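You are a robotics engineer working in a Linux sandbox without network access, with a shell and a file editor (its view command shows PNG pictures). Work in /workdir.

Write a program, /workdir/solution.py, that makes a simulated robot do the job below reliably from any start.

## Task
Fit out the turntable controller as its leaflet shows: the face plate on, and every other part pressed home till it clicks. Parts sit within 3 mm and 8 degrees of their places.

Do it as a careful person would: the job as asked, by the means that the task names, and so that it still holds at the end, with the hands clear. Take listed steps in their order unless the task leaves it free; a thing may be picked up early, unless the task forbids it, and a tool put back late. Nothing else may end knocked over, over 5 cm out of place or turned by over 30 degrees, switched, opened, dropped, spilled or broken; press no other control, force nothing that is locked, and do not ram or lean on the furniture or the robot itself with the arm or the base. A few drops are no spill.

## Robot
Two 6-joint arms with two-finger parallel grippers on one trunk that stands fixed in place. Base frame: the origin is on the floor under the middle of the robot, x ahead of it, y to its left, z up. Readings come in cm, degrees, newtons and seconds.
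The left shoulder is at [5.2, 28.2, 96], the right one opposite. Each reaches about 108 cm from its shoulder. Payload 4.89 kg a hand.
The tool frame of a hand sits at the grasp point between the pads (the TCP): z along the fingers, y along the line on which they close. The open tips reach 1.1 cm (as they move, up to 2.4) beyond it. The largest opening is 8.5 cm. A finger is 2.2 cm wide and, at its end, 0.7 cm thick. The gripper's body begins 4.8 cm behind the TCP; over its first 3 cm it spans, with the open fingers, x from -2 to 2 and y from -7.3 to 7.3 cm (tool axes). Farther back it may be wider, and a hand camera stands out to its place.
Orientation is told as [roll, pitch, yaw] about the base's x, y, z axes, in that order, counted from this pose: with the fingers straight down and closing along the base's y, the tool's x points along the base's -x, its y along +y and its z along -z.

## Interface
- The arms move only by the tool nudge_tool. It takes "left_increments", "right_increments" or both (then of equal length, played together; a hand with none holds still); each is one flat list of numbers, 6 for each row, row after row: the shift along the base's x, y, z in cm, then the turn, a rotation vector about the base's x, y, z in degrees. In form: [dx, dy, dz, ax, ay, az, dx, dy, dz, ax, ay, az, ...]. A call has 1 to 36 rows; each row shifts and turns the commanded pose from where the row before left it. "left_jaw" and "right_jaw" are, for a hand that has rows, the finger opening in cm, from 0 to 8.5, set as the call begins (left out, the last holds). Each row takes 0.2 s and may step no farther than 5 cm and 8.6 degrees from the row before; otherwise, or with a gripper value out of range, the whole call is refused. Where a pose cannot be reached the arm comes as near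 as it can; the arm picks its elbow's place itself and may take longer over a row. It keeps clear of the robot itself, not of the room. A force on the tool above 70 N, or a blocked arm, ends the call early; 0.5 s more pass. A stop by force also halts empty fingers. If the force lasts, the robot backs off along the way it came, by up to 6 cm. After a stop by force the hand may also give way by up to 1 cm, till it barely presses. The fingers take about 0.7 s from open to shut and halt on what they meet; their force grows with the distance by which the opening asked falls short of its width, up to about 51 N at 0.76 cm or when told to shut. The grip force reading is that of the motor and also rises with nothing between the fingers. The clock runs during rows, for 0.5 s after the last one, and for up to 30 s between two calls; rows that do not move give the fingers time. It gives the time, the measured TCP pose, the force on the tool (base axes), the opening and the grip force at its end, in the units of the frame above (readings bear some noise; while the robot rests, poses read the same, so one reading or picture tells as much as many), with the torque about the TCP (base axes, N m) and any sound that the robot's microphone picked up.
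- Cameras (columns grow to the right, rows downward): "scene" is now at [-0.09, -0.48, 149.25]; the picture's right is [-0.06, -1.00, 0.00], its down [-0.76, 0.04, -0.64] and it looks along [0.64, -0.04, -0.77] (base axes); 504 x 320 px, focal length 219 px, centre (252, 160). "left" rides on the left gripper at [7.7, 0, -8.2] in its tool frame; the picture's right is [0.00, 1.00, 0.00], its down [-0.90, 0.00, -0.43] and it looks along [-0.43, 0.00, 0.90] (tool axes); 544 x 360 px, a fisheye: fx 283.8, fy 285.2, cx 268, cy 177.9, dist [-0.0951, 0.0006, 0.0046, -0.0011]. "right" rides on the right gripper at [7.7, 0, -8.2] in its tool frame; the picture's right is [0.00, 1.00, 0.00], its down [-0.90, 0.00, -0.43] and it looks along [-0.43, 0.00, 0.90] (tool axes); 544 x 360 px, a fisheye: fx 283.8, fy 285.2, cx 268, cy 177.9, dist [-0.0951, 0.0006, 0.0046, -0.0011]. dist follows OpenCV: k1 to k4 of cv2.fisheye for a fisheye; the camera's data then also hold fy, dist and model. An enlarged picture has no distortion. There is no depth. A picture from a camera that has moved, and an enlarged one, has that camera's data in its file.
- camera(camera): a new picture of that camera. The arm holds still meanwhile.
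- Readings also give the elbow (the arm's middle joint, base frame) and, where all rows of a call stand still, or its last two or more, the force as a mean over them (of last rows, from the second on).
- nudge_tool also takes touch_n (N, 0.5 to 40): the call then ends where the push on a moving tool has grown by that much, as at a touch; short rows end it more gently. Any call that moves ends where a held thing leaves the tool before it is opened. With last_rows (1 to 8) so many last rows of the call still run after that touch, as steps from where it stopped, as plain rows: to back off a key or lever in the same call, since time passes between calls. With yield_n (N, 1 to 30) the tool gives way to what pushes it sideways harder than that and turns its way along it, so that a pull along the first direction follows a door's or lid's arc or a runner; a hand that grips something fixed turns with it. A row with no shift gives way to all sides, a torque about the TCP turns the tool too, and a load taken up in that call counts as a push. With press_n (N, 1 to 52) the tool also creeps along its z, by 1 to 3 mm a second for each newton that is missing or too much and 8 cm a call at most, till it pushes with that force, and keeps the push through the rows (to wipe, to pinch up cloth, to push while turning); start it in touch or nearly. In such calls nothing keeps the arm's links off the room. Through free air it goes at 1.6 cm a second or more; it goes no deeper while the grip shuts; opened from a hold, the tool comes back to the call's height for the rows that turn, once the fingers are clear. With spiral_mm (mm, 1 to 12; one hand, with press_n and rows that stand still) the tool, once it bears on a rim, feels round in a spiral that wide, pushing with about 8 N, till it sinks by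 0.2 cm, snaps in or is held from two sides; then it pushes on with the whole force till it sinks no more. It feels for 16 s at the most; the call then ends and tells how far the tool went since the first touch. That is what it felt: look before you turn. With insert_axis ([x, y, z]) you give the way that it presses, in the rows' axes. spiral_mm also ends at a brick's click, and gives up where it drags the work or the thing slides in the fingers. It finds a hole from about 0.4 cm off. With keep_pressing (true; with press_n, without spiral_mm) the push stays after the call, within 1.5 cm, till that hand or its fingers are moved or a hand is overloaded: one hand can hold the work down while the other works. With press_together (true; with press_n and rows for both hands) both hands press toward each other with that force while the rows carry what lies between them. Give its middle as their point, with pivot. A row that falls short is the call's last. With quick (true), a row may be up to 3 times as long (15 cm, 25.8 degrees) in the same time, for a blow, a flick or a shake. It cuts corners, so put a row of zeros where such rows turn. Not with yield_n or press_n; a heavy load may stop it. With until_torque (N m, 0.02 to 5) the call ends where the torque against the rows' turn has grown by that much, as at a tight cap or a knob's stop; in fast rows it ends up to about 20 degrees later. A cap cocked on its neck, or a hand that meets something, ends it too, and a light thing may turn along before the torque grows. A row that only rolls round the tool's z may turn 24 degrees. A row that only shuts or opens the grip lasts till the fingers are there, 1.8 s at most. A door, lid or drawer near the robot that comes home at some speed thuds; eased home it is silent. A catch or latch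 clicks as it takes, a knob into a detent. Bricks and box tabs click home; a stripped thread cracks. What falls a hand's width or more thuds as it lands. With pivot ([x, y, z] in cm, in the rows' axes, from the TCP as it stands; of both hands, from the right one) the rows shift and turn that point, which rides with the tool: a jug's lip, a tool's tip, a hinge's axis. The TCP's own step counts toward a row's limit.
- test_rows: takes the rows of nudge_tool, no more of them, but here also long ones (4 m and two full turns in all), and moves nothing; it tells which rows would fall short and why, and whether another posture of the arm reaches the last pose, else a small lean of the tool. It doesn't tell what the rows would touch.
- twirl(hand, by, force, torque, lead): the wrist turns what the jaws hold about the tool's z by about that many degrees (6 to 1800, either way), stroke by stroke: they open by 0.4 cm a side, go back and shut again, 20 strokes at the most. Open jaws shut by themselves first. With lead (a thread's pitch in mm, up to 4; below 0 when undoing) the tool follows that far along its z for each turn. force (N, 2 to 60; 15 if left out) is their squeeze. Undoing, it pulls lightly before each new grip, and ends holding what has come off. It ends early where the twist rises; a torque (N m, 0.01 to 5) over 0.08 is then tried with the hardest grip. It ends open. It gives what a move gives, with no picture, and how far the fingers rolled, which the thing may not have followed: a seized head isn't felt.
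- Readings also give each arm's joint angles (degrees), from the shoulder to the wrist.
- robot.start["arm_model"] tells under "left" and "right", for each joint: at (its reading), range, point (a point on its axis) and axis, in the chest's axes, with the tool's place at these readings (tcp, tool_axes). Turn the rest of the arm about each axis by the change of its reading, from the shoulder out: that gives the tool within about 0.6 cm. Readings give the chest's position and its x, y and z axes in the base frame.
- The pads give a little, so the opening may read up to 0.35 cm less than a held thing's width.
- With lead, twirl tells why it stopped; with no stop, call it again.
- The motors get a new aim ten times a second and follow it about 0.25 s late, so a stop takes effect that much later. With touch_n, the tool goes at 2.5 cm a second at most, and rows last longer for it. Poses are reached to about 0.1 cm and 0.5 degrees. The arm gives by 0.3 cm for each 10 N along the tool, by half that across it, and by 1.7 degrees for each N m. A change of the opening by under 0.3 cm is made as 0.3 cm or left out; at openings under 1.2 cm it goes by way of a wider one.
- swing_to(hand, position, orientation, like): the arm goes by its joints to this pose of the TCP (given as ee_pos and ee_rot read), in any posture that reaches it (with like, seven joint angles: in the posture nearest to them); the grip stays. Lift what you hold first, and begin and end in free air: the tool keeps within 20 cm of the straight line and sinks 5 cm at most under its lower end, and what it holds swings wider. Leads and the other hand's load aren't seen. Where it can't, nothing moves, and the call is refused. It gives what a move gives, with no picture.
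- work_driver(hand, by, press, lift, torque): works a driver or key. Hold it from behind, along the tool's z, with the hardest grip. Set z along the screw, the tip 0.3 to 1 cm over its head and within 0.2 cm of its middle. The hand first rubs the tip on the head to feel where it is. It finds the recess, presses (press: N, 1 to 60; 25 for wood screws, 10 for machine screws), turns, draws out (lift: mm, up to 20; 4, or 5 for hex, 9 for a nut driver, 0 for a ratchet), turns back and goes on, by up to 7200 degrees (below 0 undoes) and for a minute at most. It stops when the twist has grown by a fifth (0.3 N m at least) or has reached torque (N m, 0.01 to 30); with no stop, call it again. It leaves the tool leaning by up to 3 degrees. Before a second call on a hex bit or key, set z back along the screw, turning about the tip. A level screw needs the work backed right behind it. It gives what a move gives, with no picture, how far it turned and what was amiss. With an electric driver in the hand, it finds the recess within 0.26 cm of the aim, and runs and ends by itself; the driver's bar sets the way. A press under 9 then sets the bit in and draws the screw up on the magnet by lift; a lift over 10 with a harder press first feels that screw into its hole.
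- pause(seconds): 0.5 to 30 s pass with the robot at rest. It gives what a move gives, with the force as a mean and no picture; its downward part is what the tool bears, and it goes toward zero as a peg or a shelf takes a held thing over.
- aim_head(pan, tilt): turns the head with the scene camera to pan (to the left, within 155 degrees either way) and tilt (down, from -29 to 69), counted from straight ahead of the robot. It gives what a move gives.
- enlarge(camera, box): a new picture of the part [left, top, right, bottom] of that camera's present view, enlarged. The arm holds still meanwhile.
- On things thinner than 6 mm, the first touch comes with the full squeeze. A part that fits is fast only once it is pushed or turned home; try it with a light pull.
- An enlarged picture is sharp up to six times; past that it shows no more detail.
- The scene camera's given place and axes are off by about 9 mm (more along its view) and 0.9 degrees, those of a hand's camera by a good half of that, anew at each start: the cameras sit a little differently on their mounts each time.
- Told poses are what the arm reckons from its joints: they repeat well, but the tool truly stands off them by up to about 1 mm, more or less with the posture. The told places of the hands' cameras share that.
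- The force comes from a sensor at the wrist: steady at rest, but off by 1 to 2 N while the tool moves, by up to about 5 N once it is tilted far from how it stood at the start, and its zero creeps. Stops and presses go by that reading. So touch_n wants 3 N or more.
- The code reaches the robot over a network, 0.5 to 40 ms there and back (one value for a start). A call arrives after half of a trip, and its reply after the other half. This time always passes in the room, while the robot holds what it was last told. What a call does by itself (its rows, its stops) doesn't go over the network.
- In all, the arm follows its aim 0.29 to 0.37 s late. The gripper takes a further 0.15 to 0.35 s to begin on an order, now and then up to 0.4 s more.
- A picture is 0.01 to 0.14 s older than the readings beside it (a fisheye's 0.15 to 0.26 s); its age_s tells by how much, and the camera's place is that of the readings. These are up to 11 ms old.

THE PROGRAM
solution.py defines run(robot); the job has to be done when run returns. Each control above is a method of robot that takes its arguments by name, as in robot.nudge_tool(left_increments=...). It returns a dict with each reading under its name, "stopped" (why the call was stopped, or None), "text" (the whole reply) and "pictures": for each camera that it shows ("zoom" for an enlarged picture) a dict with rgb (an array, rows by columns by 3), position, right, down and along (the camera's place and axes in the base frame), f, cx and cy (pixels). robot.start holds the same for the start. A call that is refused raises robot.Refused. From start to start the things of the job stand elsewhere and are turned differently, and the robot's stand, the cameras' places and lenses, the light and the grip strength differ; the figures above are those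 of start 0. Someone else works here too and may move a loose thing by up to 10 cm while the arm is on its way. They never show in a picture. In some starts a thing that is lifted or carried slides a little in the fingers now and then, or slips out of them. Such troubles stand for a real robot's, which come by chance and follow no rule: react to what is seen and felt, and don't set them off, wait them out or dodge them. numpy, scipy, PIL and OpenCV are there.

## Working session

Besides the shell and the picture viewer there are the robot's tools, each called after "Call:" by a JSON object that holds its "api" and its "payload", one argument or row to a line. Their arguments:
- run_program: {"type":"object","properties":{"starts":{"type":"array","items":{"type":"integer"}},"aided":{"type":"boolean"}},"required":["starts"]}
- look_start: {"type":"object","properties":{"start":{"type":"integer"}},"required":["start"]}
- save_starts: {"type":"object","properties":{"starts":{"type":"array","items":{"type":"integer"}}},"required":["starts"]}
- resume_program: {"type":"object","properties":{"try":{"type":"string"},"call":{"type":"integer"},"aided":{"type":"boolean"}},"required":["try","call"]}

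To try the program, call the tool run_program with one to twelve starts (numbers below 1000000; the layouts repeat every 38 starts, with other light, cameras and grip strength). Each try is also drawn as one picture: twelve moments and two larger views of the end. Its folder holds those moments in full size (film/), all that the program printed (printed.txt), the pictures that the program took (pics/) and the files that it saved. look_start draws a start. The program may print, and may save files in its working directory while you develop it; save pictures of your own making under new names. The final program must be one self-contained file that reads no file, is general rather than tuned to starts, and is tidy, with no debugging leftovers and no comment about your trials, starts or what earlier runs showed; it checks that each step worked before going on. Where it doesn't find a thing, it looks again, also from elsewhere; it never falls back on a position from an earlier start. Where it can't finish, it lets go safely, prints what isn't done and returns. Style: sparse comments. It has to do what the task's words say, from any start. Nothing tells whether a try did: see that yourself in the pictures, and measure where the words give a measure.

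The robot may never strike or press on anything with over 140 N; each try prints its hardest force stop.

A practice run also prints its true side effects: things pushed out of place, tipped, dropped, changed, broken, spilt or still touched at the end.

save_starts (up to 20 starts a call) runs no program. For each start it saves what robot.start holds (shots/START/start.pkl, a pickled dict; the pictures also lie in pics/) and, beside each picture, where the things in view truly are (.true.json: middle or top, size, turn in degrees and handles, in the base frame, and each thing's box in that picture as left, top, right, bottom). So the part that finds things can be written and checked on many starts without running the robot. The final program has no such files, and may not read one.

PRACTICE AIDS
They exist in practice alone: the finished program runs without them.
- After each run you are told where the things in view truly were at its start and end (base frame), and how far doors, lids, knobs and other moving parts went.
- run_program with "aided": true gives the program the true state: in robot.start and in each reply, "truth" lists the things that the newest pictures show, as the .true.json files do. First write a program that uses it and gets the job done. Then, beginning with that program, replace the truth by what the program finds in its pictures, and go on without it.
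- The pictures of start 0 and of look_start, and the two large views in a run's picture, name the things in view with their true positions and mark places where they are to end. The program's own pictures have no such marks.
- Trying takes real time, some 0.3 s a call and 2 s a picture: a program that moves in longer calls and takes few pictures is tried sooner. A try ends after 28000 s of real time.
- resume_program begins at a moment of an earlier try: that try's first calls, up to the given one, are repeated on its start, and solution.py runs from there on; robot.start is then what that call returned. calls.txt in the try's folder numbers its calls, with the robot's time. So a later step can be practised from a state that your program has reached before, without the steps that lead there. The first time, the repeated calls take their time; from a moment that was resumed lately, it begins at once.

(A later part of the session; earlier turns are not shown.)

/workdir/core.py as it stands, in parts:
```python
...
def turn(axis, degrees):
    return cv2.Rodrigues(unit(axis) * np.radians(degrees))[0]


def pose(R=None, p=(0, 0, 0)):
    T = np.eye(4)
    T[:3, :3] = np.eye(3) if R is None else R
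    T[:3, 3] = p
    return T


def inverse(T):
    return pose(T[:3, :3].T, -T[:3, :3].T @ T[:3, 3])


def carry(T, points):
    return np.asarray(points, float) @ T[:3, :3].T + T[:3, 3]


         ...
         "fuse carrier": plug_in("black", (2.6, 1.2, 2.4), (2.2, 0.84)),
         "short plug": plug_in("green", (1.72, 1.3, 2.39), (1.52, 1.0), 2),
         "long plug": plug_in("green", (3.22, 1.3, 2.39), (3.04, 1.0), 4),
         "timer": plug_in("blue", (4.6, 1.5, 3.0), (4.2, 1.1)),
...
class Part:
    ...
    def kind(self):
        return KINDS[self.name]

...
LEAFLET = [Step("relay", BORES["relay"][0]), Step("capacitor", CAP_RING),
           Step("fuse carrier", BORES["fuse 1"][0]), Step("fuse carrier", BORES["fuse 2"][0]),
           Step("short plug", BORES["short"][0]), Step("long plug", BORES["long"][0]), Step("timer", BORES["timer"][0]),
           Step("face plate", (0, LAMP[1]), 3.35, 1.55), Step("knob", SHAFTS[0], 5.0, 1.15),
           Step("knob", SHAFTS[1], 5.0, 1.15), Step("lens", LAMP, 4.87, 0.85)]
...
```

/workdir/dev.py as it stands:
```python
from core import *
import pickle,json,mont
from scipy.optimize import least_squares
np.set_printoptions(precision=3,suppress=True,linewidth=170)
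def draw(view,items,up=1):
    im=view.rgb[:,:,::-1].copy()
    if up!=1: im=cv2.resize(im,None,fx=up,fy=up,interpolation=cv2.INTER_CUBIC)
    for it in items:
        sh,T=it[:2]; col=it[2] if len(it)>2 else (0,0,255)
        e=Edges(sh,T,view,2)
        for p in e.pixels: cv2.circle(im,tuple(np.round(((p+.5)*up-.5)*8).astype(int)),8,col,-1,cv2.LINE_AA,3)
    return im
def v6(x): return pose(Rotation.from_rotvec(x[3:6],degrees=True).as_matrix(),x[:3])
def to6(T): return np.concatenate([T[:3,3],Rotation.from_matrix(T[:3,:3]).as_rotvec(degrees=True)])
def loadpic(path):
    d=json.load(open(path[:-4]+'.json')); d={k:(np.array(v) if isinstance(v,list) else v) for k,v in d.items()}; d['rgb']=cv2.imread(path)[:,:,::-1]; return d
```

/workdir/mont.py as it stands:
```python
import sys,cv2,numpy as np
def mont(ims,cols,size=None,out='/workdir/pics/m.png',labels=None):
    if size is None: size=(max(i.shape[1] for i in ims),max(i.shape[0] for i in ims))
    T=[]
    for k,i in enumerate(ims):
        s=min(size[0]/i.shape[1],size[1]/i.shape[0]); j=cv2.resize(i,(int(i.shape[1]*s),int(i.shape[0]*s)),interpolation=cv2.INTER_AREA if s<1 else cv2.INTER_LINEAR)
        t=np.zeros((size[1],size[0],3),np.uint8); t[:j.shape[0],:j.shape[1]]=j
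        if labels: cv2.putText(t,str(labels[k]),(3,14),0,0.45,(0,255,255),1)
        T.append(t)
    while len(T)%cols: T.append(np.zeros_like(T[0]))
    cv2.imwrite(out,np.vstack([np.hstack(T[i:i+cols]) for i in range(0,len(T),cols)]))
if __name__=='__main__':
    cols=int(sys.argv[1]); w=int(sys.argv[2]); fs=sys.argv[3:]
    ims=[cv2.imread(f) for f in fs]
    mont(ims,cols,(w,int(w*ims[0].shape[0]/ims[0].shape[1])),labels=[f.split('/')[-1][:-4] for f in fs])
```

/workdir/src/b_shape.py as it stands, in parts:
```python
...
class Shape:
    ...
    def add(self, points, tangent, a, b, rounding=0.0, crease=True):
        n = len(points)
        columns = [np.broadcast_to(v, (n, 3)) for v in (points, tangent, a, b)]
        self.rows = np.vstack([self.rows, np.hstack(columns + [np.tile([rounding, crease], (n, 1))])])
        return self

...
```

Call:
{"api": "run_program", "payload": {
  "starts": [1040,1044,1045,1048,1049,1050,1051,1052,1057,1061,1063,1028]
}}

```text
start 1040: the program ran to its end; ended at 1068 s after 709 calls; force stops 0; side effects: none; picture: runs/021_start1040/film.png
truly, at the start (base frame, cm): controller chassis middle [64.7, -11.1, 78.0], turned 40.0 degrees; face plate middle [47.2, 1.8, 75.6], turned -45.0 degrees; orange relay middle [50.3, 10.4, 76.0], turned 66.0 degrees; fuse carrier middle [70.1, -26.0, 75.5], turned -139.0 degrees; short terminal plug middle [63.1, 14.5, 75.5], turned -136.0 degrees; long terminal plug middle [71.9, 7.2, 75.5], turned -28.0 degrees; timer module middle [75.4, -29.2, 75.6], turned 108.0 degrees; round capacitor middle [61.6, 19.8, 76.1], turned -161.0 degrees; fluted knob middle [87.2, -17.7, 75.7], turned 111.0 degrees; red lamp lens middle [82.5, -8.6, 75.7], turned 118.0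 degrees; purple cloth middle [66.5, 32.8, 75.6], its own corners [[59.0, 42.5, 74.1], [71.1, 37.0, 74.1], [66.6, 22.7, 74.1], [63.5, 23.4, 74.1]], 26% lying open; blue work board middle [67.4, -4.7, 74.4], turned -45.0 degrees
truly, at the end (base frame, cm): controller chassis middle [64.7, -11.1, 78.0], turned 40.0 degrees; face plate middle [67.8, -14.5, 79.0], turned 40.0 degrees; orange relay middle [56.1, -12.4, 79.8], turned 41.0 degrees; fuse carrier middle [66.9, -3.2, 78.9], turned -139.0 degrees; fuse carrier middle [63.4, -6.1, 78.9], turned -139.0 degrees; short terminal plug middle [58.8, -15.5, 78.9], turned -140.0 degrees; long terminal plug middle [62.8, -12.2, 78.9], turned 41.0 degrees; timer module middle [68.3, -7.5, 79.2], turned -140.0 degrees; round capacitor middle [59.8, -9.2, 79.7], turned 135.0 degrees; fluted knob middle [63.0, -18.6, 80.7], turned 111.0 degrees; fluted knob middle [67.4, -14.8, 80.7], turned -31.0 degrees; red lamp lens middle [72.4, -10.5, 80.6], turned 117.0 degrees; door lever middle [64.4, 87.2, 102.1], turned to -0.0 degrees (shut 0.0, open 40.0)
truly, parts that move: door lever turns from 0 (shut) to 40 (open) degrees: -0 at the start, -0 to -0 on the way, -0 at the end
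All parts are fitted.

start 1044: the program ran to its end; ended at 1113 s after 720 calls; force stops 0; side effects: none; picture: runs/021_start1044/film.png
truly, at the start (base frame, cm): controller chassis middle [75.0, -5.0, 78.0], turned -46.0 degrees; face plate middle [51.5, 3.7, 75.6], turned 126.0 degrees; orange relay middle [65.3, 6.8, 76.0], turned -139.0 degrees; fuse carrier middle [73.1, -25.0, 75.5], turned -21.0 degrees; fuse carrier middle [90.2, -2.9, 75.5], turned 179.0 degrees; short terminal plug middle [56.8, 8.4, 75.5], turned 56.0 degrees; long terminal plug middle [60.7, 3.1, 75.5], turned 132.0 degrees; timer module middle [90.8, -16.4, 75.6], turned -6.0 degrees; round capacitor middle [58.3, 15.1, 76.1], turned -55.0 degrees; fluted knob middle [95.3, -23.0, 75.7], turned 44.0 degrees; fluted knob middle [72.3, -18.6, 75.7], turned -44.0 degrees; red lamp lens middle [75.7, -21.9, 75.7], turned 75.0 degrees; purple cloth middle [73.5, 32.8, 75.6], its own corners [[66.0, 42.5, 74.1], [78.2, 37.0, 74.1], [73.7, 22.7, 74.1], [70.5, 23.4, 74.1]], 26% lying open; blue work board middle [73.6, -6.3, 74.4], turned -46.0 degrees; controller leaflet middle [105.0, 8.8, 87.3], turned -53.0 degrees
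truly, at the end (base frame, cm): controller chassis middle [75.1, -4.9, 78.0], turned -46.0 degrees; face plate middle [71.8, -8.1, 79.0], turned -46.0 degrees; orange relay middle [73.3, 3.6, 79.8], turned -46.0 degrees; fuse carrier middle [83.1, -6.6, 78.9], turned 135.0 degrees; fuse carrier middle [79.9, -3.3, 78.9], turned 134.0 degrees; short terminal plug middle [70.3, 0.7, 78.9], turned 134.0 degrees; long terminal plug middle [73.9, -3.0, 78.9], turned 134.0 degrees; timer module middle [78.8, -8.2, 79.2], turned -45.0 degrees; round capacitor middle [76.5, 0.1, 79.7], turned 115.0 degrees; fluted knob middle [67.5, -3.6, 80.7], turned 57.0 degrees; fluted knob middle [71.5, -7.8, 80.7], turned -45.0 degrees; red lamp lens middle [76.1, -12.6, 80.6], turned 88.0 degrees
All parts are fitted.

start 1045: the program ran to its end; ended at 1320 s after 841 calls; force stops 0; side effects: none; picture: runs/021_start1045/film.png
truly, at the start (base frame, cm): controller chassis middle [76.1, 3.7, 78.0], turned 139.0 degrees; face plate middle [55.0, 6.7, 75.6], turned 139.0 degrees; orange relay middle [59.0, 17.4, 76.0], turned 36.0 degrees; fuse carrier middle [78.0, -15.2, 75.5], turned 20.0 degrees; fuse carrier middle [95.0, -11.2, 75.5], turned 63.0 degrees; short terminal plug middle [67.0, 22.4, 75.5], turned -68.0 degrees; long terminal plug middle [78.4, 16.3, 75.5], turned -45.0 degrees; timer module middle [83.3, -24.9, 75.6], turned 141.0 degrees; round capacitor middle [72.3, 22.6, 76.1], turned 11.0 degrees; fluted knob middle [79.6, -20.4, 75.7], turned -62.0 degrees; fluted knob middle [90.3, 10.9, 75.1], turned -49.0 degrees; red lamp lens middle [85.9, -15.0, 75.7], turned 111.0 degrees; purple cloth middle [73.5, 39.9, 75.6],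 its own corners [[66.0, 49.6, 74.1], [78.2, 44.1, 74.1], [73.7, 29.8, 74.1], [70.5, 30.4, 74.1]], 26% lying open; blue work board middle [73.5, 4.1, 74.4], turned -44.0 degrees
truly, at the end (base frame, cm): controller chassis middle [76.2, 3.7, 78.0], turned 139.0 degrees; face plate middle [79.2, 7.1, 79.0], turned 139.0 degrees; orange relay middle [78.7, -4.7, 79.8], turned 139.0 degrees; fuse carrier middle [71.5, 1.6, 78.9], turned 140.0 degrees; fuse carrier middle [68.0, 4.7, 78.9], turned 140.0 degrees; short terminal plug middle [81.5, -1.4, 78.9], turned -41.0 degrees; long terminal plug middle [77.6, 1.9, 78.9], turned -40.0 degrees; timer module middle [72.1, 6.6, 79.2], turned 140.0 degrees; round capacitor middle [75.1, -1.5, 79.7], turned -48.0 degrees; fluted knob middle [79.5, 6.9, 80.7], turned -50.0 degrees; fluted knob middle [83.9, 3.1, 80.7], turned -5.0 degrees; red lamp lens middle [74.5, 11.2, 80.6], turned 138.0 degrees
All parts are fitted.

start 1048: the program ran to its end; ended at 1360 s after 883 calls; force stops 0; side effects: none; picture: runs/021_start1048/film.png
truly, at the start (base frame, cm): controller chassis middle [64.0, 6.6, 78.0], turned -47.0 degrees; face plate middle [42.6, 12.6, 75.6], turned -47.0 degrees; orange relay middle [66.3, 22.8, 76.0], turned -82.0 degrees; fuse carrier middle [67.0, -14.3, 75.5], turned 43.0 degrees; fuse carrier middle [60.8, -10.6, 75.5], turned 31.0 degrees; short terminal plug middle [47.8, 26.0, 75.5], turned -6.0 degrees; long terminal plug middle [43.8, 19.6, 75.5], turned 115.0 degrees; timer module middle [76.3, -2.8, 75.6], turned -46.0 degrees; round capacitor middle [59.4, 25.4, 76.1], turned -115.0 degrees; fluted knob middle [74.2, -16.2, 75.7], turned 69.0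 degrees; fluted knob middle [70.5, -19.5, 75.7], turned -83.0 degrees; red lamp lens middle [83.8, -9.3, 75.7], turned -55.0 degrees; controller leaflet middle [92.1, 22.6, 87.3], turned -49.0 degrees; purple cloth middle [62.9, 43.4, 75.6], its own corners [[55.4, 53.1, 74.1], [67.6, 47.6, 74.1], [63.1, 33.3, 74.1], [59.9, 34.0, 74.1]], 26% lying open; blue work board middle [62.6, 5.2, 74.4], turned -47.0 degrees
truly, at the end (base frame, cm): controller chassis middle [64.1, 6.6, 78.0], turned -47.0 degrees; face plate middle [60.7, 3.4, 79.0], turned -47.0 degrees; orange relay middle [62.5, 15.2, 79.8], turned 133.0 degrees; fuse carrier middle [69.0, 8.1, 79.0], turned 133.0 degrees; fuse carrier middle [72.1, 4.8, 78.9], turned 133.0 degrees; short terminal plug middle [59.3, 12.3, 78.9], turned 132.0 degrees; long terminal plug middle [62.9, 8.5, 78.9], turned 133.0 degrees; timer module middle [67.7, 3.2, 79.2], turned -47.0 degrees; round capacitor middle [65.7, 11.6, 79.7], turned -146.0 degrees; fluted knob middle [56.5, 8.0, 80.7], turned 76.0 degrees; fluted knob middle [60.4, 3.8, 80.7], turned -72.0 degrees; red lamp lens middle [64.9, -1.1, 80.6], turned -51.0 degrees; purple cloth middle [62.9, 43.4, 75.6], its own corners [[55.4, 53.1, 74.1], [67.6, 47.6, 74.1], [63.1, 33.3, 74.1], [59.9, 34.0, 74.1]], 26% lying open
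All parts are fitted.

start 1049: the program ran to its end; ended at 1306 s after 837 calls; force stops 0; side effects: none; picture: runs/021_start1049/film.png
truly, at the start (base frame, cm): controller chassis middle [80.2, 0.3, 78.0], turned -46.0 degrees; face plate middle [52.5, 11.2, 75.6], turned 134.0 degrees; orange relay middle [75.4, 19.7, 76.0], turned 159.0 degrees; fuse carrier middle [86.6, -21.0, 75.5], turned -169.0 degrees; fuse carrier middle [98.0, -1.1, 75.5], turned 178.0 degrees; short terminal plug middle [66.7, 13.6, 75.5], turned -178.0 degrees; long terminal plug middle [59.3, 15.6, 75.5], turned 55.0 degrees; timer module middle [88.4, -27.1, 75.6], turned 36.0 degrees; round capacitor middle [72.3, 16.3, 76.1], turned -12.0 degrees; fluted knob middle [93.2, 1.2, 75.7], turned 117.0 degrees; fluted knob middle [77.1, -15.1, 75.7], turned 59.0 degrees; red lamp lens middle [88.8, -15.9, 75.7], turned 133.0 degrees; purple cloth middle [77.1, 36.4, 75.6], its own corners [[69.6, 46.1, 74.1], [81.7, 40.6, 74.1], [77.2, 26.2, 74.1], [74.1, 26.9, 74.1]], 26% lying open; blue work board middle [78.7, -1.1, 74.4], turned -46.0 degrees
truly, at the end (base frame, cm): controller chassis middle [80.2, 0.2, 78.0], turned -47.0 degrees; face plate middle [76.8, -2.9, 79.0], turned -47.0 degrees; orange relay middle [78.5, 8.8, 79.8], turned 133.0 degrees; fuse carrier middle [88.1, -1.6, 78.9], turned 133.0 degrees; fuse carrier middle [85.0, 1.7, 78.9], turned 135.0 degrees; short terminal plug middle [75.4, 5.9, 78.9], turned 132.0 degrees; long terminal plug middle [78.9, 2.1, 78.9], turned 133.0 degrees; timer module middle [83.9, -3.2, 79.2], turned -47.0 degrees; round capacitor middle [81.7, 5.2, 79.7], turned -67.0 degrees; fluted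 knob middle [72.6, 1.6, 80.7], turned 112.0 degrees; fluted knob middle [76.5, -2.6, 80.7], turned 71.0 degrees; red lamp lens middle [81.0, -7.5, 80.6], turned 133.0 degrees
All parts are fitted.

start 1050: the program ran to its end; ended at 1227 s after 744 calls; force stops 0; side effects: none; picture: runs/021_start1050/film.png
truly, at the start (base frame, cm): controller chassis middle [79.2, 0.0, 78.0], turned -45.0 degrees; face plate middle [57.5, 13.2, 75.6], turned -117.0 degrees; orange relay middle [70.7, 24.0, 76.0], turned -48.0 degrees; short terminal plug middle [58.5, 2.5, 75.5], turned -39.0 degrees; long terminal plug middle [85.0, 12.1, 75.5], turned 27.0 degrees; timer module middle [90.0, -9.1, 75.6], turned 8.0 degrees; round capacitor middle [75.4, 19.6, 76.1], turned -123.0 degrees; fluted knob middle [90.2, -16.2, 75.7], turned 105.0 degrees; fluted knob middle [79.1, -16.5, 75.7], turned -17.0 degrees; red lamp lens middle [90.7, -24.7, 75.7], turned -127.0 degrees; purple cloth middle [77.1, 36.4, 75.6], its own corners [[69.6, 46.1, 74.1], [81.7, 40.6, 74.1], [77.2, 26.2, 74.1], [74.1, 26.9, 74.1]], 26% lying open; blue work board middle [77.8, -1.4, 74.4], turned -45.0 degrees
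truly, at the end (base frame, cm): controller chassis middle [79.3, 0.0, 78.0], turned -45.0 degrees; face plate middle [76.0, -3.3, 79.0], turned -45.0 degrees; orange relay middle [77.4, 8.6, 79.8], turned 135.0 degrees; fuse carrier middle [87.4, -1.5, 79.0], turned 135.0 degrees; fuse carrier middle [84.1, 1.7, 78.9], turned 136.0 degrees; short terminal plug middle [74.4, 5.5, 78.9], turned 133.0 degrees; long terminal plug middle [78.0, 1.8, 78.9], turned 135.0 degrees; timer module middle [83.1, -3.3, 79.3], turned -44.0 degrees; round capacitor middle [80.7, 5.1, 79.7], turned -95.0 degrees; fluted knob middle [71.7, 1.1, 80.7], turned 122.0 degrees; fluted knob middle [75.8, -3.0, 80.7], turned -10.0 degrees; red lamp lens middle [80.4, -7.6, 80.6], turned -111.0 degrees
All parts are fitted.

start 1051: the program ran to its end; ended at 1133 s after 717 calls; force stops 0; side effects: none; picture: runs/021_start1051/film.png
truly, at the start (base frame, cm): controller chassis middle [69.3, 3.2, 78.0], turned -45.0 degrees; face plate middle [53.6, 1.2, 75.6], turned 126.0 degrees; orange relay middle [64.7, 22.9, 76.0], turned -49.0 degrees; fuse carrier middle [87.1, -15.3, 75.5], turned -156.0 degrees; short terminal plug middle [58.9, 28.2, 75.5], turned 114.0 degrees; long terminal plug middle [54.9, 11.2, 75.5], turned -47.0 degrees; timer module middle [82.3, -20.7, 75.6], turned -66.0 degrees; round capacitor middle [51.0, 14.1, 76.1], turned 160.0 degrees; fluted knob middle [84.8, -2.5, 75.7], turned -177.0 degrees; fluted knob middle [66.9, -11.4, 75.7], turned 120.0 degrees; purple cloth middle [66.5, 39.9, 75.6], its own corners [[59.0, 49.6, 74.1], [71.1, 44.1, 74.1], [66.6, 29.8, 74.1], [63.5, 30.4, 74.1]], 26% lying open; blue work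 board middle [67.9, 1.8, 74.4], turned -45.0 degrees
truly, at the end (base frame, cm): controller chassis middle [69.4, 3.2, 78.0], turned -45.0 degrees; face plate middle [66.2, -0.1, 79.0], turned -45.0 degrees; orange relay middle [67.4, 11.6, 79.8], turned -45.0 degrees; fuse carrier middle [74.2, 4.9, 78.9], turned 135.0 degrees; fuse carrier middle [77.5, 1.7, 78.9], turned -44.0 degrees; short terminal plug middle [64.5, 8.7, 78.9], turned 135.0 degrees; long terminal plug middle [68.1, 5.0, 78.9], turned -45.0 degrees; timer module middle [73.2, -0.1, 79.2], turned -45.0 degrees; round capacitor middle [70.8, 8.2, 79.7], turned -143.0 degrees; fluted knob middle [61.8, 4.3, 80.7], turned 178.0 degrees; fluted knob middle [65.9, 0.2, 80.7], turned 123.0 degrees; red lamp lens middle [70.6, -4.4, 80.6], turned 22.0 degrees
All parts are fitted.

start 1052: the program ran to its end; ended at 1175 s after 736 calls; force stops 0; side effects: none; picture: runs/021_start1052/film.png
truly, at the start (base frame, cm): controller chassis middle [68.6, 3.5, 78.0], turned -45.0 degrees; face plate middle [42.9, 12.0, 75.6], turned -41.0 degrees; orange relay middle [49.9, 12.3, 76.0], turned 125.0 degrees; fuse carrier middle [81.5, -6.9, 75.5], turned 164.0 degrees; short terminal plug middle [51.5, 20.5, 75.5], turned 109.0 degrees; long terminal plug middle [57.8, -1.7, 75.5], turned -2.0 degrees; timer module middle [93.3, -4.0, 75.6], turned 175.0 degrees; round capacitor middle [79.1, 12.9, 75.8], turned -50.0 degrees; fluted knob middle [75.7, -9.5, 75.7], turned 37.0 degrees; fluted knob middle [70.8, -13.5, 75.7], turned 174.0 degrees; red lamp lens middle [85.5, -11.1, 75.7], turned -87.0 degrees; purple cloth middle [66.5, 39.9, 75.6], its own corners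 [[59.0, 49.6, 74.1], [71.1, 44.1, 74.1], [66.6, 29.8, 74.1], [63.5, 30.4, 74.1]], 26% lying open; blue work board middle [67.2, 2.1, 74.4], turned -45.0 degrees; controller leaflet middle [95.7, 18.2, 87.3], turned -39.0 degrees
truly, at the end (base frame, cm): controller chassis middle [68.7, 3.5, 78.0], turned -45.0 degrees; face plate middle [65.4, 0.3, 79.0], turned -45.0 degrees; orange relay middle [66.8, 12.1, 79.8], turned 134.0 degrees; fuse carrier middle [73.5, 5.2, 78.9], turned 135.0 degrees; fuse carrier middle [76.7, 2.0, 78.9], turned -46.0 degrees; short terminal plug middle [63.7, 9.1, 78.9], turned 134.0 degrees; long terminal plug middle [67.4, 5.4, 78.9], turned 136.0 degrees; timer module middle [72.5, 0.3, 79.2], turned -45.0 degrees; round capacitor middle [70.1, 8.6, 79.7], turned -21.0 degrees; fluted knob middle [61.0, 4.7, 80.7], turned 47.0 degrees; fluted knob middle [65.1, 0.6, 80.7], turned -176.0 degrees; red lamp lens middle [69.8, -4.1, 80.6], turned -69.0 degrees
All parts are fitted.

start 1057: the program ran to its end; ended at 1089 s after 697 calls; force stops 0; side effects: none; picture: runs/021_start1057/film.png
truly, at the start (base frame, cm): controller chassis middle [76.1, 3.7, 78.0], turned -46.0 degrees; face plate middle [49.9, 15.1, 75.6], turned -39.0 degrees; orange relay middle [61.3, 14.1, 76.0], turned 23.0 degrees; fuse carrier middle [71.7, -11.0, 75.5], turned 108.0 degrees; fuse carrier middle [90.5, -11.2, 75.5], turned -167.0 degrees; short terminal plug middle [70.4, 26.5, 75.5], turned -73.0 degrees; long terminal plug middle [60.3, 3.1, 75.5], turned -127.0 degrees; timer module middle [80.7, -21.7, 75.6], turned 126.0 degrees; round capacitor middle [61.0, 24.1, 76.1], turned 69.0 degrees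; fluted knob middle [89.7, -3.1, 75.7], turned -20.0 degrees; fluted knob middle [89.8, -17.8, 75.7], turned 107.0 degrees; purple cloth middle [73.5, 39.9, 75.6], its own corners [[66.0, 49.6, 74.1], [78.2, 44.1, 74.1], [73.7, 29.8, 74.1], [70.5, 30.4, 74.1]], 26% lying open; blue work board middle [74.7, 2.3, 74.4], turned -46.0 degrees
truly, at the end (base frame, cm): controller chassis middle [76.2, 3.7, 78.0], turned -46.0 degrees; face plate middle [72.9, 0.5, 79.0], turned -46.0 degrees; orange relay middle [74.5, 12.2, 79.9], turned 135.0 degrees; fuse carrier middle [84.2, 1.9, 78.9], turned -47.0 degrees; fuse carrier middle [81.0, 5.2, 78.9], turned 133.0 degrees; short terminal plug middle [71.4, 9.3, 78.9], turned 133.0 degrees; long terminal plug middle [75.0, 5.5, 78.9], turned 133.0 degrees; timer module middle [79.9, 0.3, 79.2], turned 133.0 degrees; round capacitor middle [77.7, 8.7, 79.7], turned -79.0 degrees; fluted knob middle [68.6, 5.0, 80.7], turned -18.0 degrees; fluted knob middle [72.6, 0.8, 80.7], turned 127.0 degrees; red lamp lens middle [77.2, -4.0, 80.6], turned 164.0 degrees
All parts are fitted.

start 1061: the program ran to its end; ended at 1462 s after 936 calls; force stops 0; side effects: none; picture: runs/021_start1061/film.png
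truly, at the start (base frame, cm): controller chassis middle [72.4, 1.2, 78.0], turned -45.0 degrees; face plate middle [50.8, 6.4, 75.6], turned -45.0 degrees; orange relay middle [54.3, 21.3, 76.0], turned 77.0 degrees; fuse carrier middle [84.5, -17.2, 75.5], turned 59.0 degrees; fuse carrier middle [77.2, -20.9, 75.5], turned -106.0 degrees; short terminal plug middle [69.0, 19.8, 75.5], turned -37.0 degrees; long terminal plug middle [55.4, 13.8, 75.5], turned 10.0 degrees; timer module middle [67.6, -16.2, 75.6], turned 69.0 degrees; round capacitor middle [64.4, 15.0, 76.1], turned 13.0 degrees; fluted knob middle [80.4, -30.6, 75.7], turned 55.0 degrees; fluted knob middle [80.5, -25.3, 75.7], turned 46.0 degrees; red lamp lens middle [86.8, 2.5, 75.7], turned -109.0 degrees; purple cloth middle [70.0, 36.4, 75.6], its own corners [[62.5, 46.1, 74.1], [74.6, 40.6, 74.1], [70.2, 26.2, 74.1], [67.0, 26.9, 74.1]], 26% lying open; blue work board middle [71.0, -0.3, 74.4], turned -45.0 degrees
truly, at the end (base frame, cm): controller chassis middle [72.4, 1.1, 78.0], turned -44.0 degrees; face plate middle [69.2, -2.2, 79.0], turned -45.0 degrees; orange relay middle [70.3, 9.6, 79.8], turned 136.0 degrees; fuse carrier middle [80.5, -0.3, 78.9], turned -45.0 degrees; fuse carrier middle [77.2, 2.9, 78.9], turned 135.0 degrees; short terminal plug middle [67.4, 6.6, 78.9], turned 136.0 degrees; long terminal plug middle [71.1, 3.0, 78.9], turned 136.0 degrees; timer module middle [76.3, -2.1, 79.2], turned 136.0 degrees; round capacitor middle [73.8, 6.3, 79.7], turned -71.0 degrees; fluted knob middle [68.9, -1.9, 80.7], turned 77.0 degrees; fluted knob middle [64.8, 2.2, 80.7], turned 67.0 degrees; red lamp lens middle [73.6, -6.5, 80.6], turned -119.0 degrees
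All parts are fitted.

start 1063: the program ran to its end; ended at 1053 s after 714 calls; force stops 0; side effects: none; picture: runs/021_start1063/film.png
truly, at the start (base frame, cm): controller chassis middle [69.4, 8.9, 78.0], turned -45.0 degrees; face plate middle [47.8, 14.1, 75.6], turned -45.0 degrees; orange relay middle [56.9, 15.7, 76.0], turned -126.0 degrees; fuse carrier middle [83.0, 0.0, 75.5], turned -105.0 degrees; fuse carrier middle [86.5, -7.7, 75.5], turned -163.0 degrees; short terminal plug middle [59.1, 24.0, 75.5], turned 175.0 degrees; long terminal plug middle [61.7, 27.1, 75.5], turned -6.0 degrees; timer module middle [95.7, 0.9, 75.6], turned -167.0 degrees; round capacitor middle [49.3, 26.9, 76.1], turned 159.0 degrees; fluted knob middle [79.5, -13.8, 75.7], turned 68.0 degrees; fluted knob middle [89.1, 5.0, 75.7], turned 42.0 degrees; red lamp lens middle [81.0, -6.9, 75.7], turned 40.0 degrees; purple cloth middle [66.5, 47.0, 75.6], its own corners [[59.0, 56.7, 74.1], [71.1, 51.2, 74.1], [66.6, 36.8, 74.1], [63.5, 37.5, 74.1]], 26% lying open; blue work board middle [68.0, 7.5, 74.4], turned -45.0 degrees
truly, at the end (base frame, cm): controller chassis middle [69.4, 8.9, 78.0], turned -45.0 degrees; face plate middle [66.2, 5.6, 79.0], turned -45.0 degrees; orange relay middle [67.5, 17.5, 79.8], turned 135.0 degrees; fuse carrier middle [74.2, 10.7, 78.9], turned 135.0 degrees; fuse carrier middle [77.5, 7.4, 79.0], turned 135.0 degrees; short terminal plug middle [64.4, 14.4, 78.9], turned 135.0 degrees; long terminal plug middle [68.1, 10.7, 78.9], turned -45.0 degrees; timer module middle [73.3, 5.7, 79.2], turned 136.0 degrees; round capacitor middle [70.8, 14.0, 79.7], turned -143.0 degrees; fluted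 knob middle [65.9, 5.9, 80.7], turned 87.0 degrees; fluted knob middle [61.8, 10.0, 80.7], turned 39.0 degrees; red lamp lens middle [70.6, 1.3, 80.6], turned 33.0 degrees; purple cloth middle [66.5, 47.0, 75.6], its own corners [[59.0, 56.7, 74.1], [71.1, 51.2, 74.1], [66.6, 36.8, 74.1], [63.5, 37.5, 74.1]], 26% lying open
All parts are fitted.

start 1028: the program ran to its end; ended at 1096 s after 728 calls; force stops 0; side effects: none; picture: runs/021_start1028/film.png
truly, at the start (base frame, cm): controller chassis middle [65.1, 0.0, 78.0], turned -45.0 degrees; face plate middle [42.8, 15.8, 75.6], turned -42.0 degrees; orange relay middle [54.8, 28.3, 76.0], turned -18.0 degrees; fuse carrier middle [72.0, -27.1, 75.5], turned -36.0 degrees; fuse carrier middle [84.7, -15.6, 75.5], turned 74.0 degrees; short terminal plug middle [68.5, 10.0, 75.5], turned 52.0 degrees; long terminal plug middle [55.9, 12.1, 75.5], turned -65.0 degrees; timer module middle [89.6, -6.3, 75.6], turned 128.0 degrees; round capacitor middle [50.3, 24.7, 76.1], turned -149.0 degrees; fluted knob middle [68.0, -16.0, 75.7], turned -75.0 degrees; red lamp lens middle [60.5, -16.2, 75.7], turned 19.0 degrees; purple cloth middle [62.9, 36.4, 75.6], its own corners [[55.4, 46.1, 74.1], [67.6, 40.6, 74.1], [63.1, 26.2, 74.1], [59.9, 26.9, 74.1]], 26% lying open; blue work board middle [63.6, -1.4, 74.4], turned -45.0 degrees
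truly, at the end (base frame, cm): controller chassis middle [65.2, -0.2, 78.0], turned -45.0 degrees; face plate middle [61.9, -3.5, 79.0], turned -45.0 degrees; orange relay middle [63.3, 8.3, 79.9], turned -45.0 degrees; fuse carrier middle [73.3, -1.7, 78.9], turned -46.0 degrees; fuse carrier middle [70.0, 1.5, 78.9], turned -46.0 degrees; short terminal plug middle [60.3, 5.4, 78.9], turned 135.0 degrees; long terminal plug middle [63.9, 1.7, 78.9], turned 134.0 degrees; timer module middle [69.0, -3.4, 79.2], turned 136.0 degrees; round capacitor middle [66.6, 4.9, 79.7], turned 175.0 degrees; fluted knob middle [61.7, -3.1, 80.7], turned 84.0 degrees; fluted knob middle [57.6, 1.0, 80.7], turned -62.0 degrees; red lamp lens middle [66.3, -7.8, 80.6], turned 29.0 degrees; door lever middle [60.9, 90.7, 102.1], turned to -0.0 degrees (shut 0.0, open 40.0)
truly, parts that move: door lever turns from 0 (shut) to 40 (open) degrees: -0 at the start, -0 to -0 on the way, -0 at the end
All parts are fitted.
```

```bash
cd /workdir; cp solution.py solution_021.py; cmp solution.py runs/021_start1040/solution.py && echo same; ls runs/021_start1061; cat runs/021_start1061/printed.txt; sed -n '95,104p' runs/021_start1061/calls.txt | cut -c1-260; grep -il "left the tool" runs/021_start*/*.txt
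```

```text
same
calls.txt
film
film.png
pics
printed.txt
solution.py
All parts are fitted.
95 132.4 s test_rows
96 137.1 s nudge_tool
97 137.1 s enlarge
98 139.4 s nudge_tool
99 140.3 s nudge_tool
100 142.6 s nudge_tool
101 144.7 s nudge_tool
102 146.7 s nudge_tool
103 148.2 s nudge_tool
104 149.1 s nudge_tool
```

View /workdir/runs/021_start1061/film.png

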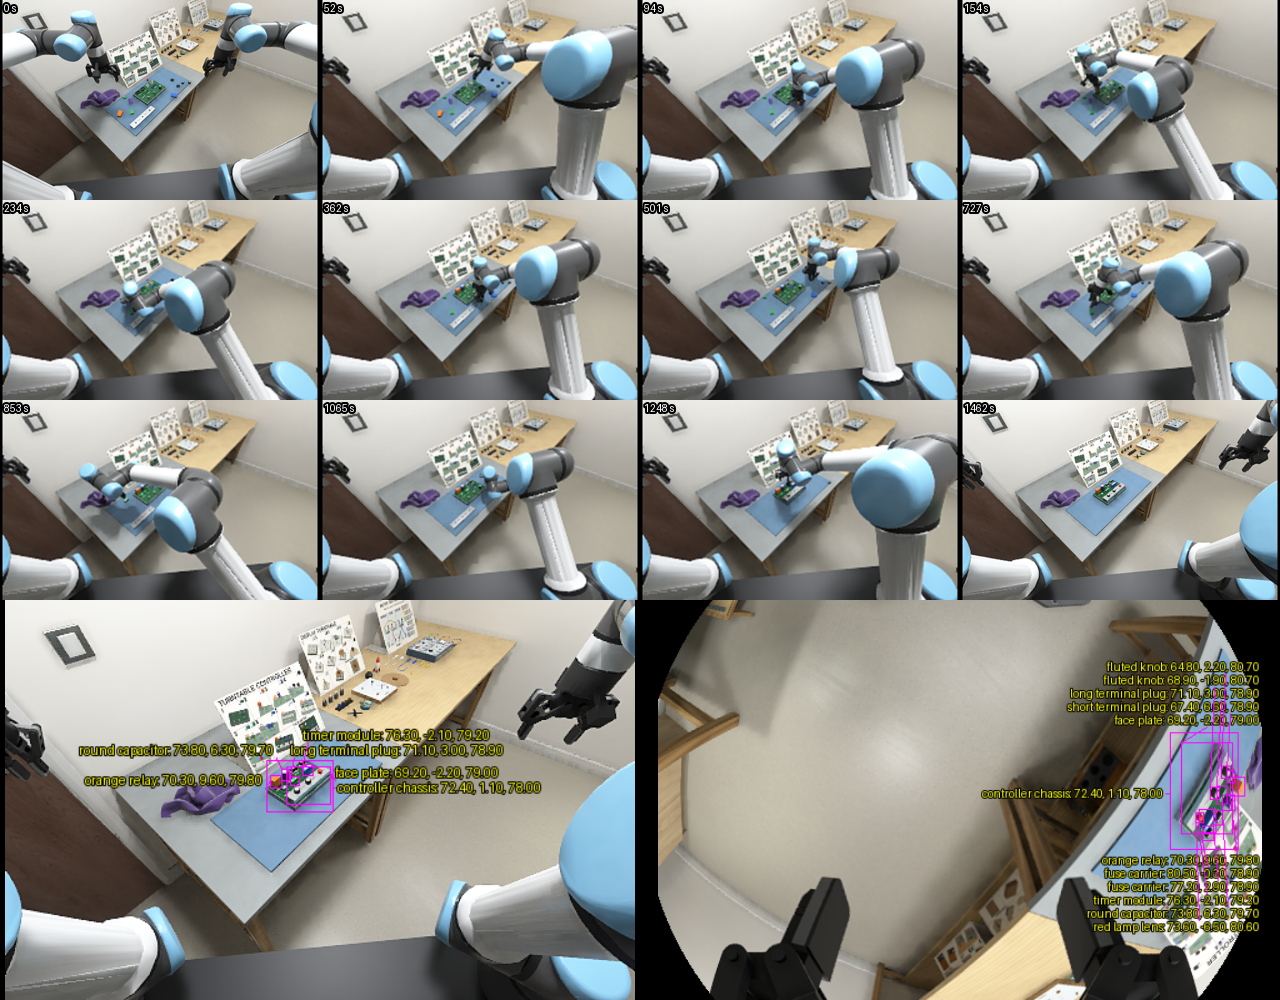

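```bash
cd /workdir; cat > meas.py <<'E'
# meas.py FILE: each line = start, chassis x y yaw, then x y z yaw for plate relay fuse fuse short long timer cap knob knob lens
from dev import *
import sys
names=['face plate','relay','fuse carrier','fuse carrier','short plug','long plug','timer','capacitor','knob','knob','lens']
for l in open(sys.argv[1]):
    v=np.array(l.replace(',',' ').split(),float); C=pose(turn(Z,v[3]),(v[1],v[2],74.9)); P=v[4:].reshape(11,4); w=[]; used=set()
    for n,p in zip(names,P):
        q=carry(inverse(C),p[:3]); s=min((s for s in LEAFLET if s.name==n),key=lambda s:np.linalg.norm(s.seat[:3,3]-q)); used.add(id(s))
        e=q-carry(s.seat,s.kind.middle); per=360 if n=='face plate' else 180
        w.append((np.hypot(*e[:2]),abs(e[2]),0 if s.kind.round else abs((p[3]-v[3]+per/2)%per-per/2)))
    print(int(v[0]),len(used),'seats; worst aside %.2f cm, height %.2f cm, turn %.0f deg'%tuple(np.max(w,0)))
E
cat > e021.txt <<'E'
1040 64.7 -11.1 40 67.8 -14.5 79.0 40 56.1 -12.4 79.8 41 66.9 -3.2 78.9 -139 63.4 -6.1 78.9 -139 58.8 -15.5 78.9 -140 62.8 -12.2 78.9 41 68.3 -7.5 79.2 -140 59.8 -9.2 79.7 0 63.0 -18.6 80.7 0 67.4 -14.8 80.7 0 72.4 -10.5 80.6 0
1044 75.1 -4.9 -46 71.8 -8.1 79.0 -46 73.3 3.6 79.8 -46 83.1 -6.6 78.9 135 79.9 -3.3 78.9 134 70.3 0.7 78.9 134 73.9 -3.0 78.9 134 78.8 -8.2 79.2 -45 76.5 0.1 79.7 0 67.5 -3.6 80.7 0 71.5 -7.8 80.7 0 76.1 -12.6 80.6 0
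1045 76.2 3.7 139 79.2 7.1 79.0 139 78.7 -4.7 79.8 139 71.5 1.6 78.9 140 68.0 4.7 78.9 140 81.5 -1.4 78.9 -41 77.6 1.9 78.9 -40 72.1 6.6 79.2 140 75.1 -1.5 79.7 0 79.5 6.9 80.7 0 83.9 3.1 80.7 0 74.5 11.2 80.6 0
1048 64.1 6.6 -47 60.7 3.4 79.0 -47 62.5 15.2 79.8 133 69.0 8.1 79.0 133 72.1 4.8 78.9 133 59.3 12.3 78.9 132 62.9 8.5 78.9 133 67.7 3.2 79.2 -47 65.7 11.6 79.7 0 56.5 8.0 80.7 0 60.4 3.8 80.7 0 64.9 -1.1 80.6 0
1049 80.2 0.2 -47 76.8 -2.9 79.0 -47 78.5 8.8 79.8 133 88.1 -1.6 78.9 133 85.0 1.7 78.9 135 75.4 5.9 78.9 132 78.9 2.1 78.9 133 83.9 -3.2 79.2 -47 81.7 5.2 79.7 0 72.6 1.6 80.7 0 76.5 -2.6 80.7 0 81.0 -7.5 80.6 0
1050 79.3 0.0 -45 76.0 -3.3 79.0 -45 77.4 8.6 79.8 135 87.4 -1.5 79.0 135 84.1 1.7 78.9 136 74.4 5.5 78.9 133 78.0 1.8 78.9 135 83.1 -3.3 79.3 -44 80.7 5.1 79.7 0 71.7 1.1 80.7 0 75.8 -3.0 80.7 0 80.4 -7.6 80.6 0
1051 69.4 3.2 -45 66.2 -0.1 79.0 -45 67.4 11.6 79.8 -45 74.2 4.9 78.9 135 77.5 1.7 78.9 -44 64.5 8.7 78.9 135 68.1 5.0 78.9 -45 73.2 -0.1 79.2 -45 70.8 8.2 79.7 0 61.8 4.3 80.7 0 65.9 0.2 80.7 0 70.6 -4.4 80.6 0
1052 68.7 3.5 -45 65.4 0.3 79.0 -45 66.8 12.1 79.8 134 73.5 5.2 78.9 135 76.7 2.0 78.9 -46 63.7 9.1 78.9 134 67.4 5.4 78.9 136 72.5 0.3 79.2 -45 70.1 8.6 79.7 0 61.0 4.7 80.7 0 65.1 0.6 80.7 0 69.8 -4.1 80.6 0
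1057 76.2 3.7 -46 72.9 0.5 79.0 -46 74.5 12.2 79.9 135 84.2 1.9 78.9 -47 81.0 5.2 78.9 133 71.4 9.3 78.9 133 75.0 5.5 78.9 133 79.9 0.3 79.2 133 77.7 8.7 79.7 0 68.6 5.0 80.7 0 72.6 0.8 80.7 0 77.2 -4.0 80.6 0
1061 72.4 1.1 -44 69.2 -2.2 79.0 -45 70.3 9.6 79.8 136 80.5 -0.3 78.9 -45 77.2 2.9 78.9 135 67.4 6.6 78.9 136 71.1 3.0 78.9 136 76.3 -2.1 79.2 136 73.8 6.3 79.7 0 68.9 -1.9 80.7 0 64.8 2.2 80.7 0 73.6 -6.5 80.6 0
1063 69.4 8.9 -45 66.2 5.6 79.0 -45 67.5 17.5 79.8 135 74.2 10.7 78.9 135 77.5 7.4 79.0 135 64.4 14.4 78.9 135 68.1 10.7 78.9 -45 73.3 5.7 79.2 136 70.8 14.0 79.7 0 65.9 5.9 80.7 0 61.8 10.0 80.7 0 70.6 1.3 80.6 0
1028 65.2 -0.2 -45 61.9 -3.5 79.0 -45 63.3 8.3 79.9 -45 73.3 -1.7 78.9 -46 70.0 1.5 78.9 -46 60.3 5.4 78.9 135 63.9 1.7 78.9 134 69.0 -3.4 79.2 136 66.6 4.9 79.7 0 61.7 -3.1 80.7 0 57.6 1.0 80.7 0 66.3 -7.8 80.6 0
E
python3 meas.py e021.txt; python3 mont.py 4 480 $(for d in runs/021_start*; do ls $d/pics/*.png | awk -F/ '{print $NF+0, $0}' | sort -n | tail -2 | head -1 | cut -d' ' -f2; done)
```

```text
1040 11 seats; worst aside 0.19 cm, height 0.05 cm, turn 1 deg
1044 11 seats; worst aside 0.12 cm, height 0.05 cm, turn 1 deg
1045 11 seats; worst aside 0.10 cm, height 0.05 cm, turn 1 deg
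1048 11 seats; worst aside 0.10 cm, height 0.10 cm, turn 1 deg
1049 11 seats; worst aside 0.11 cm, height 0.05 cm, turn 2 deg
1050 11 seats; worst aside 0.14 cm, height 0.10 cm, turn 2 deg
1051 11 seats; worst aside 0.09 cm, height 0.05 cm, turn 1 deg
1052 11 seats; worst aside 0.14 cm, height 0.05 cm, turn 1 deg
1057 11 seats; worst aside 0.13 cm, height 0.10 cm, turn 1 deg
1061 11 seats; worst aside 0.12 cm, height 0.05 cm, turn 1 deg
1063 11 seats; worst aside 0.14 cm, height 0.10 cm, turn 1 deg
1028 11 seats; worst aside 0.10 cm, height 0.10 cm, turn 1 deg
```

View /workdir/pics/m.png

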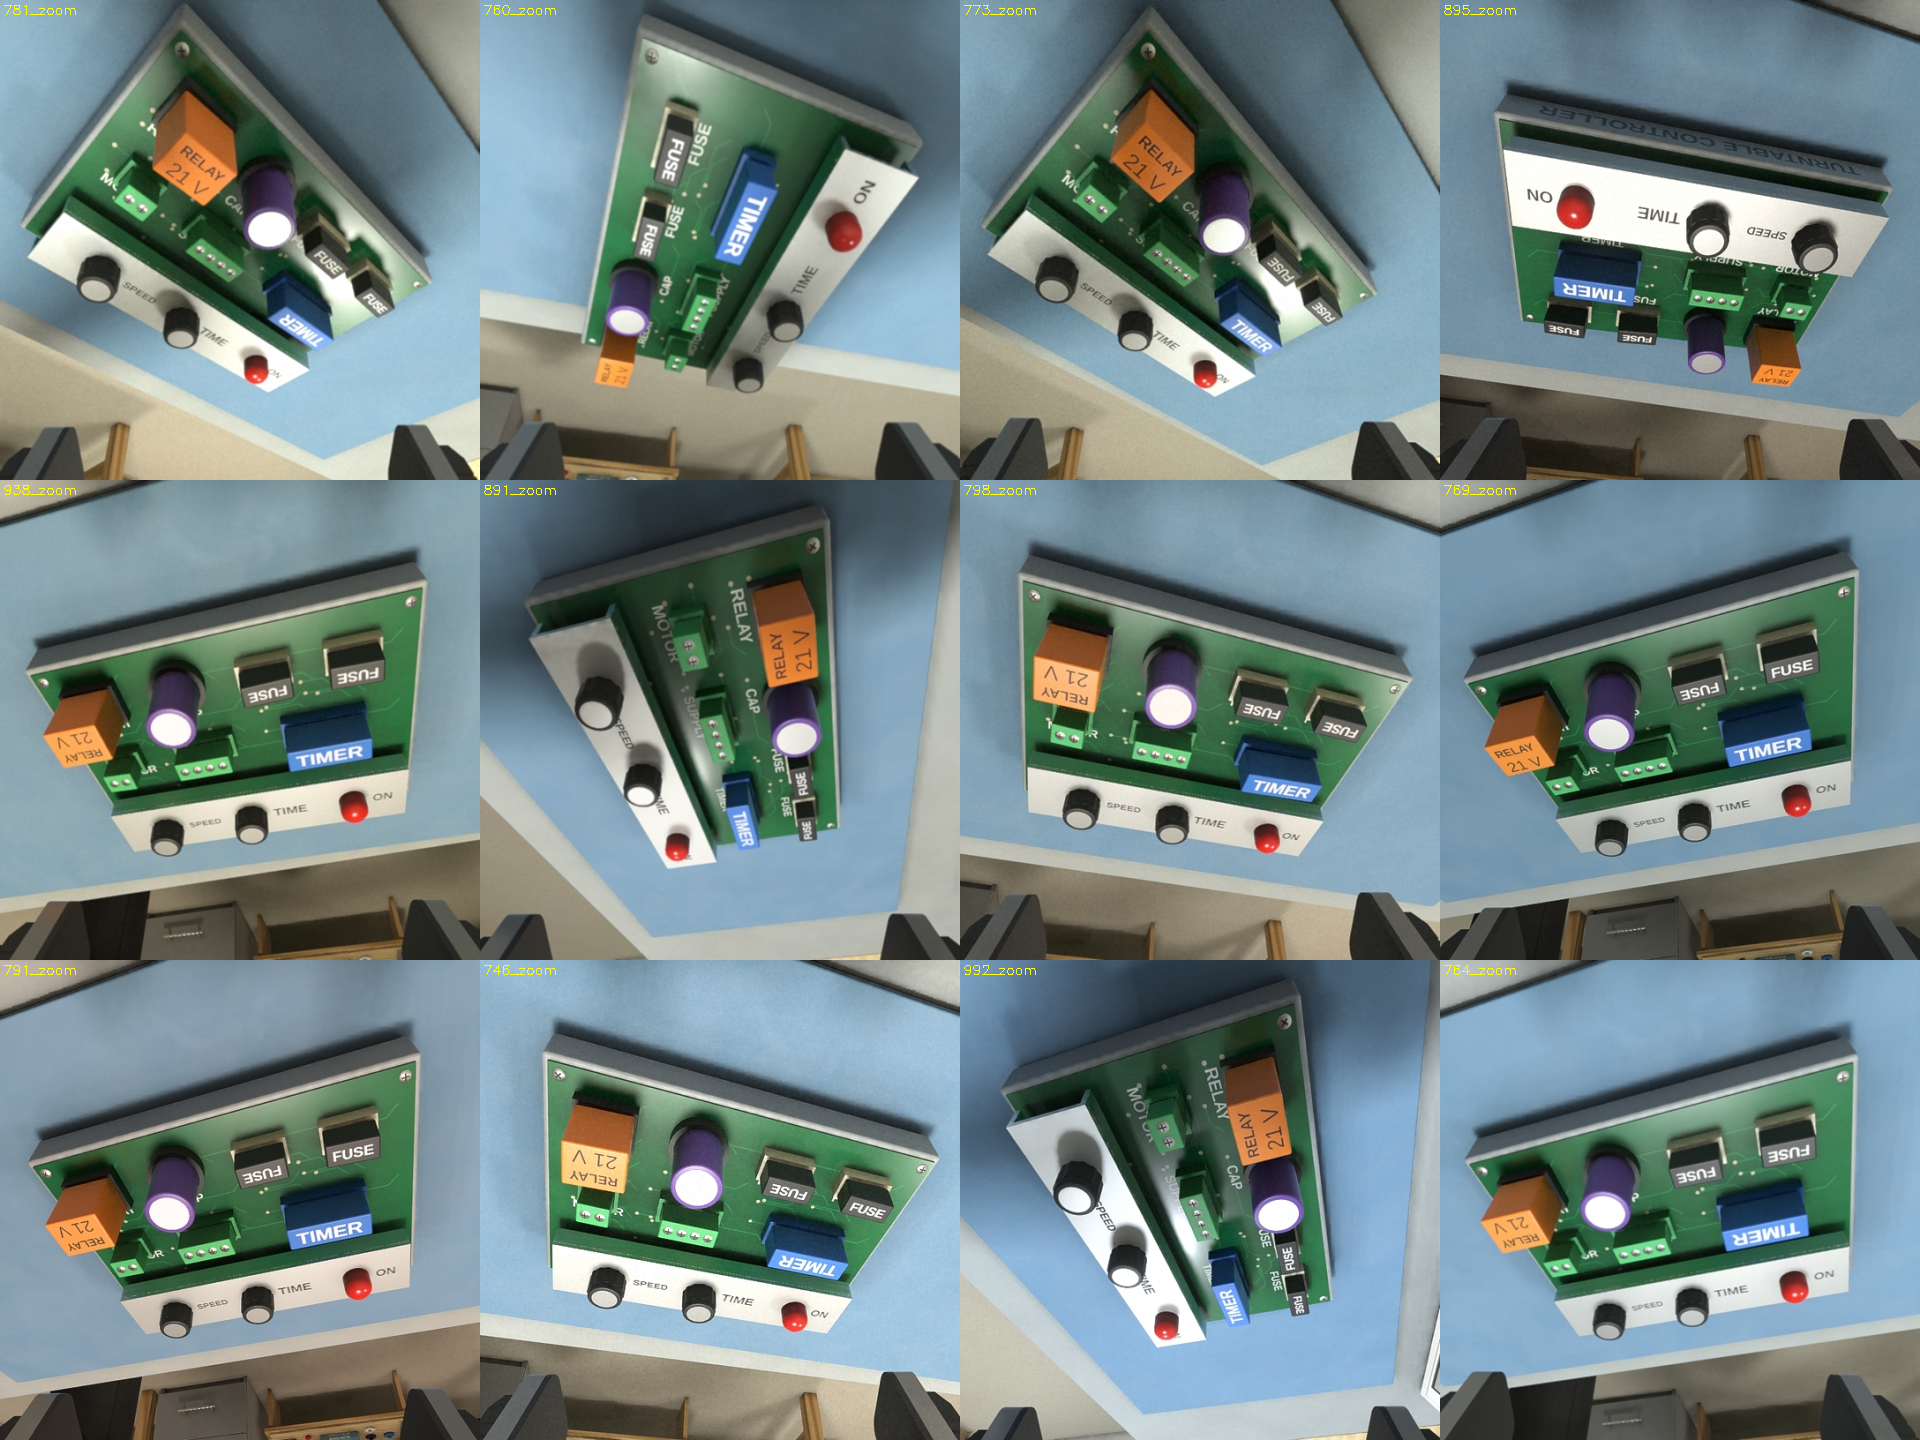

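```bash
cd /workdir; ls runs | head -30; for d in runs/00[1-6]_*; do echo $d $(ls $d/pics | wc -l) $(ls $d/*.png 2>/dev/null | xargs -n1 basename); done; ls pics | head -40
```

```text
002_start1
004_start0
005_start0
006_start0
007_start1
008_start16
009_start1
009_start13
009_start32
009_start5
010_start20
010_start27
010_start34
010_start9
011_start34
012_start0
012_start16
012_start2
013_start16
014_start0
014_start16
014_start2
014_start3
014_start4
014_start8
017_start0
018_start0
018_start1
018_start16
018_start2
runs/002_start1 6
runs/004_start0 14 film.png
runs/005_start0 32 film.png
runs/006_start0 52 film.png
a.png
a0.png
a1.png
a2.png
a3.png
a4.png
a5.png
b.png
m.pngbasename: missing operand
Try 'basename --help' for more information.
```

```bash
cd /workdir; python3 mont.py 8 240 $(ls runs/004_start0/pics/*.png runs/005_start0/pics/*.png runs/002_start1/pics/*.png)
```

```text
(no output)
```

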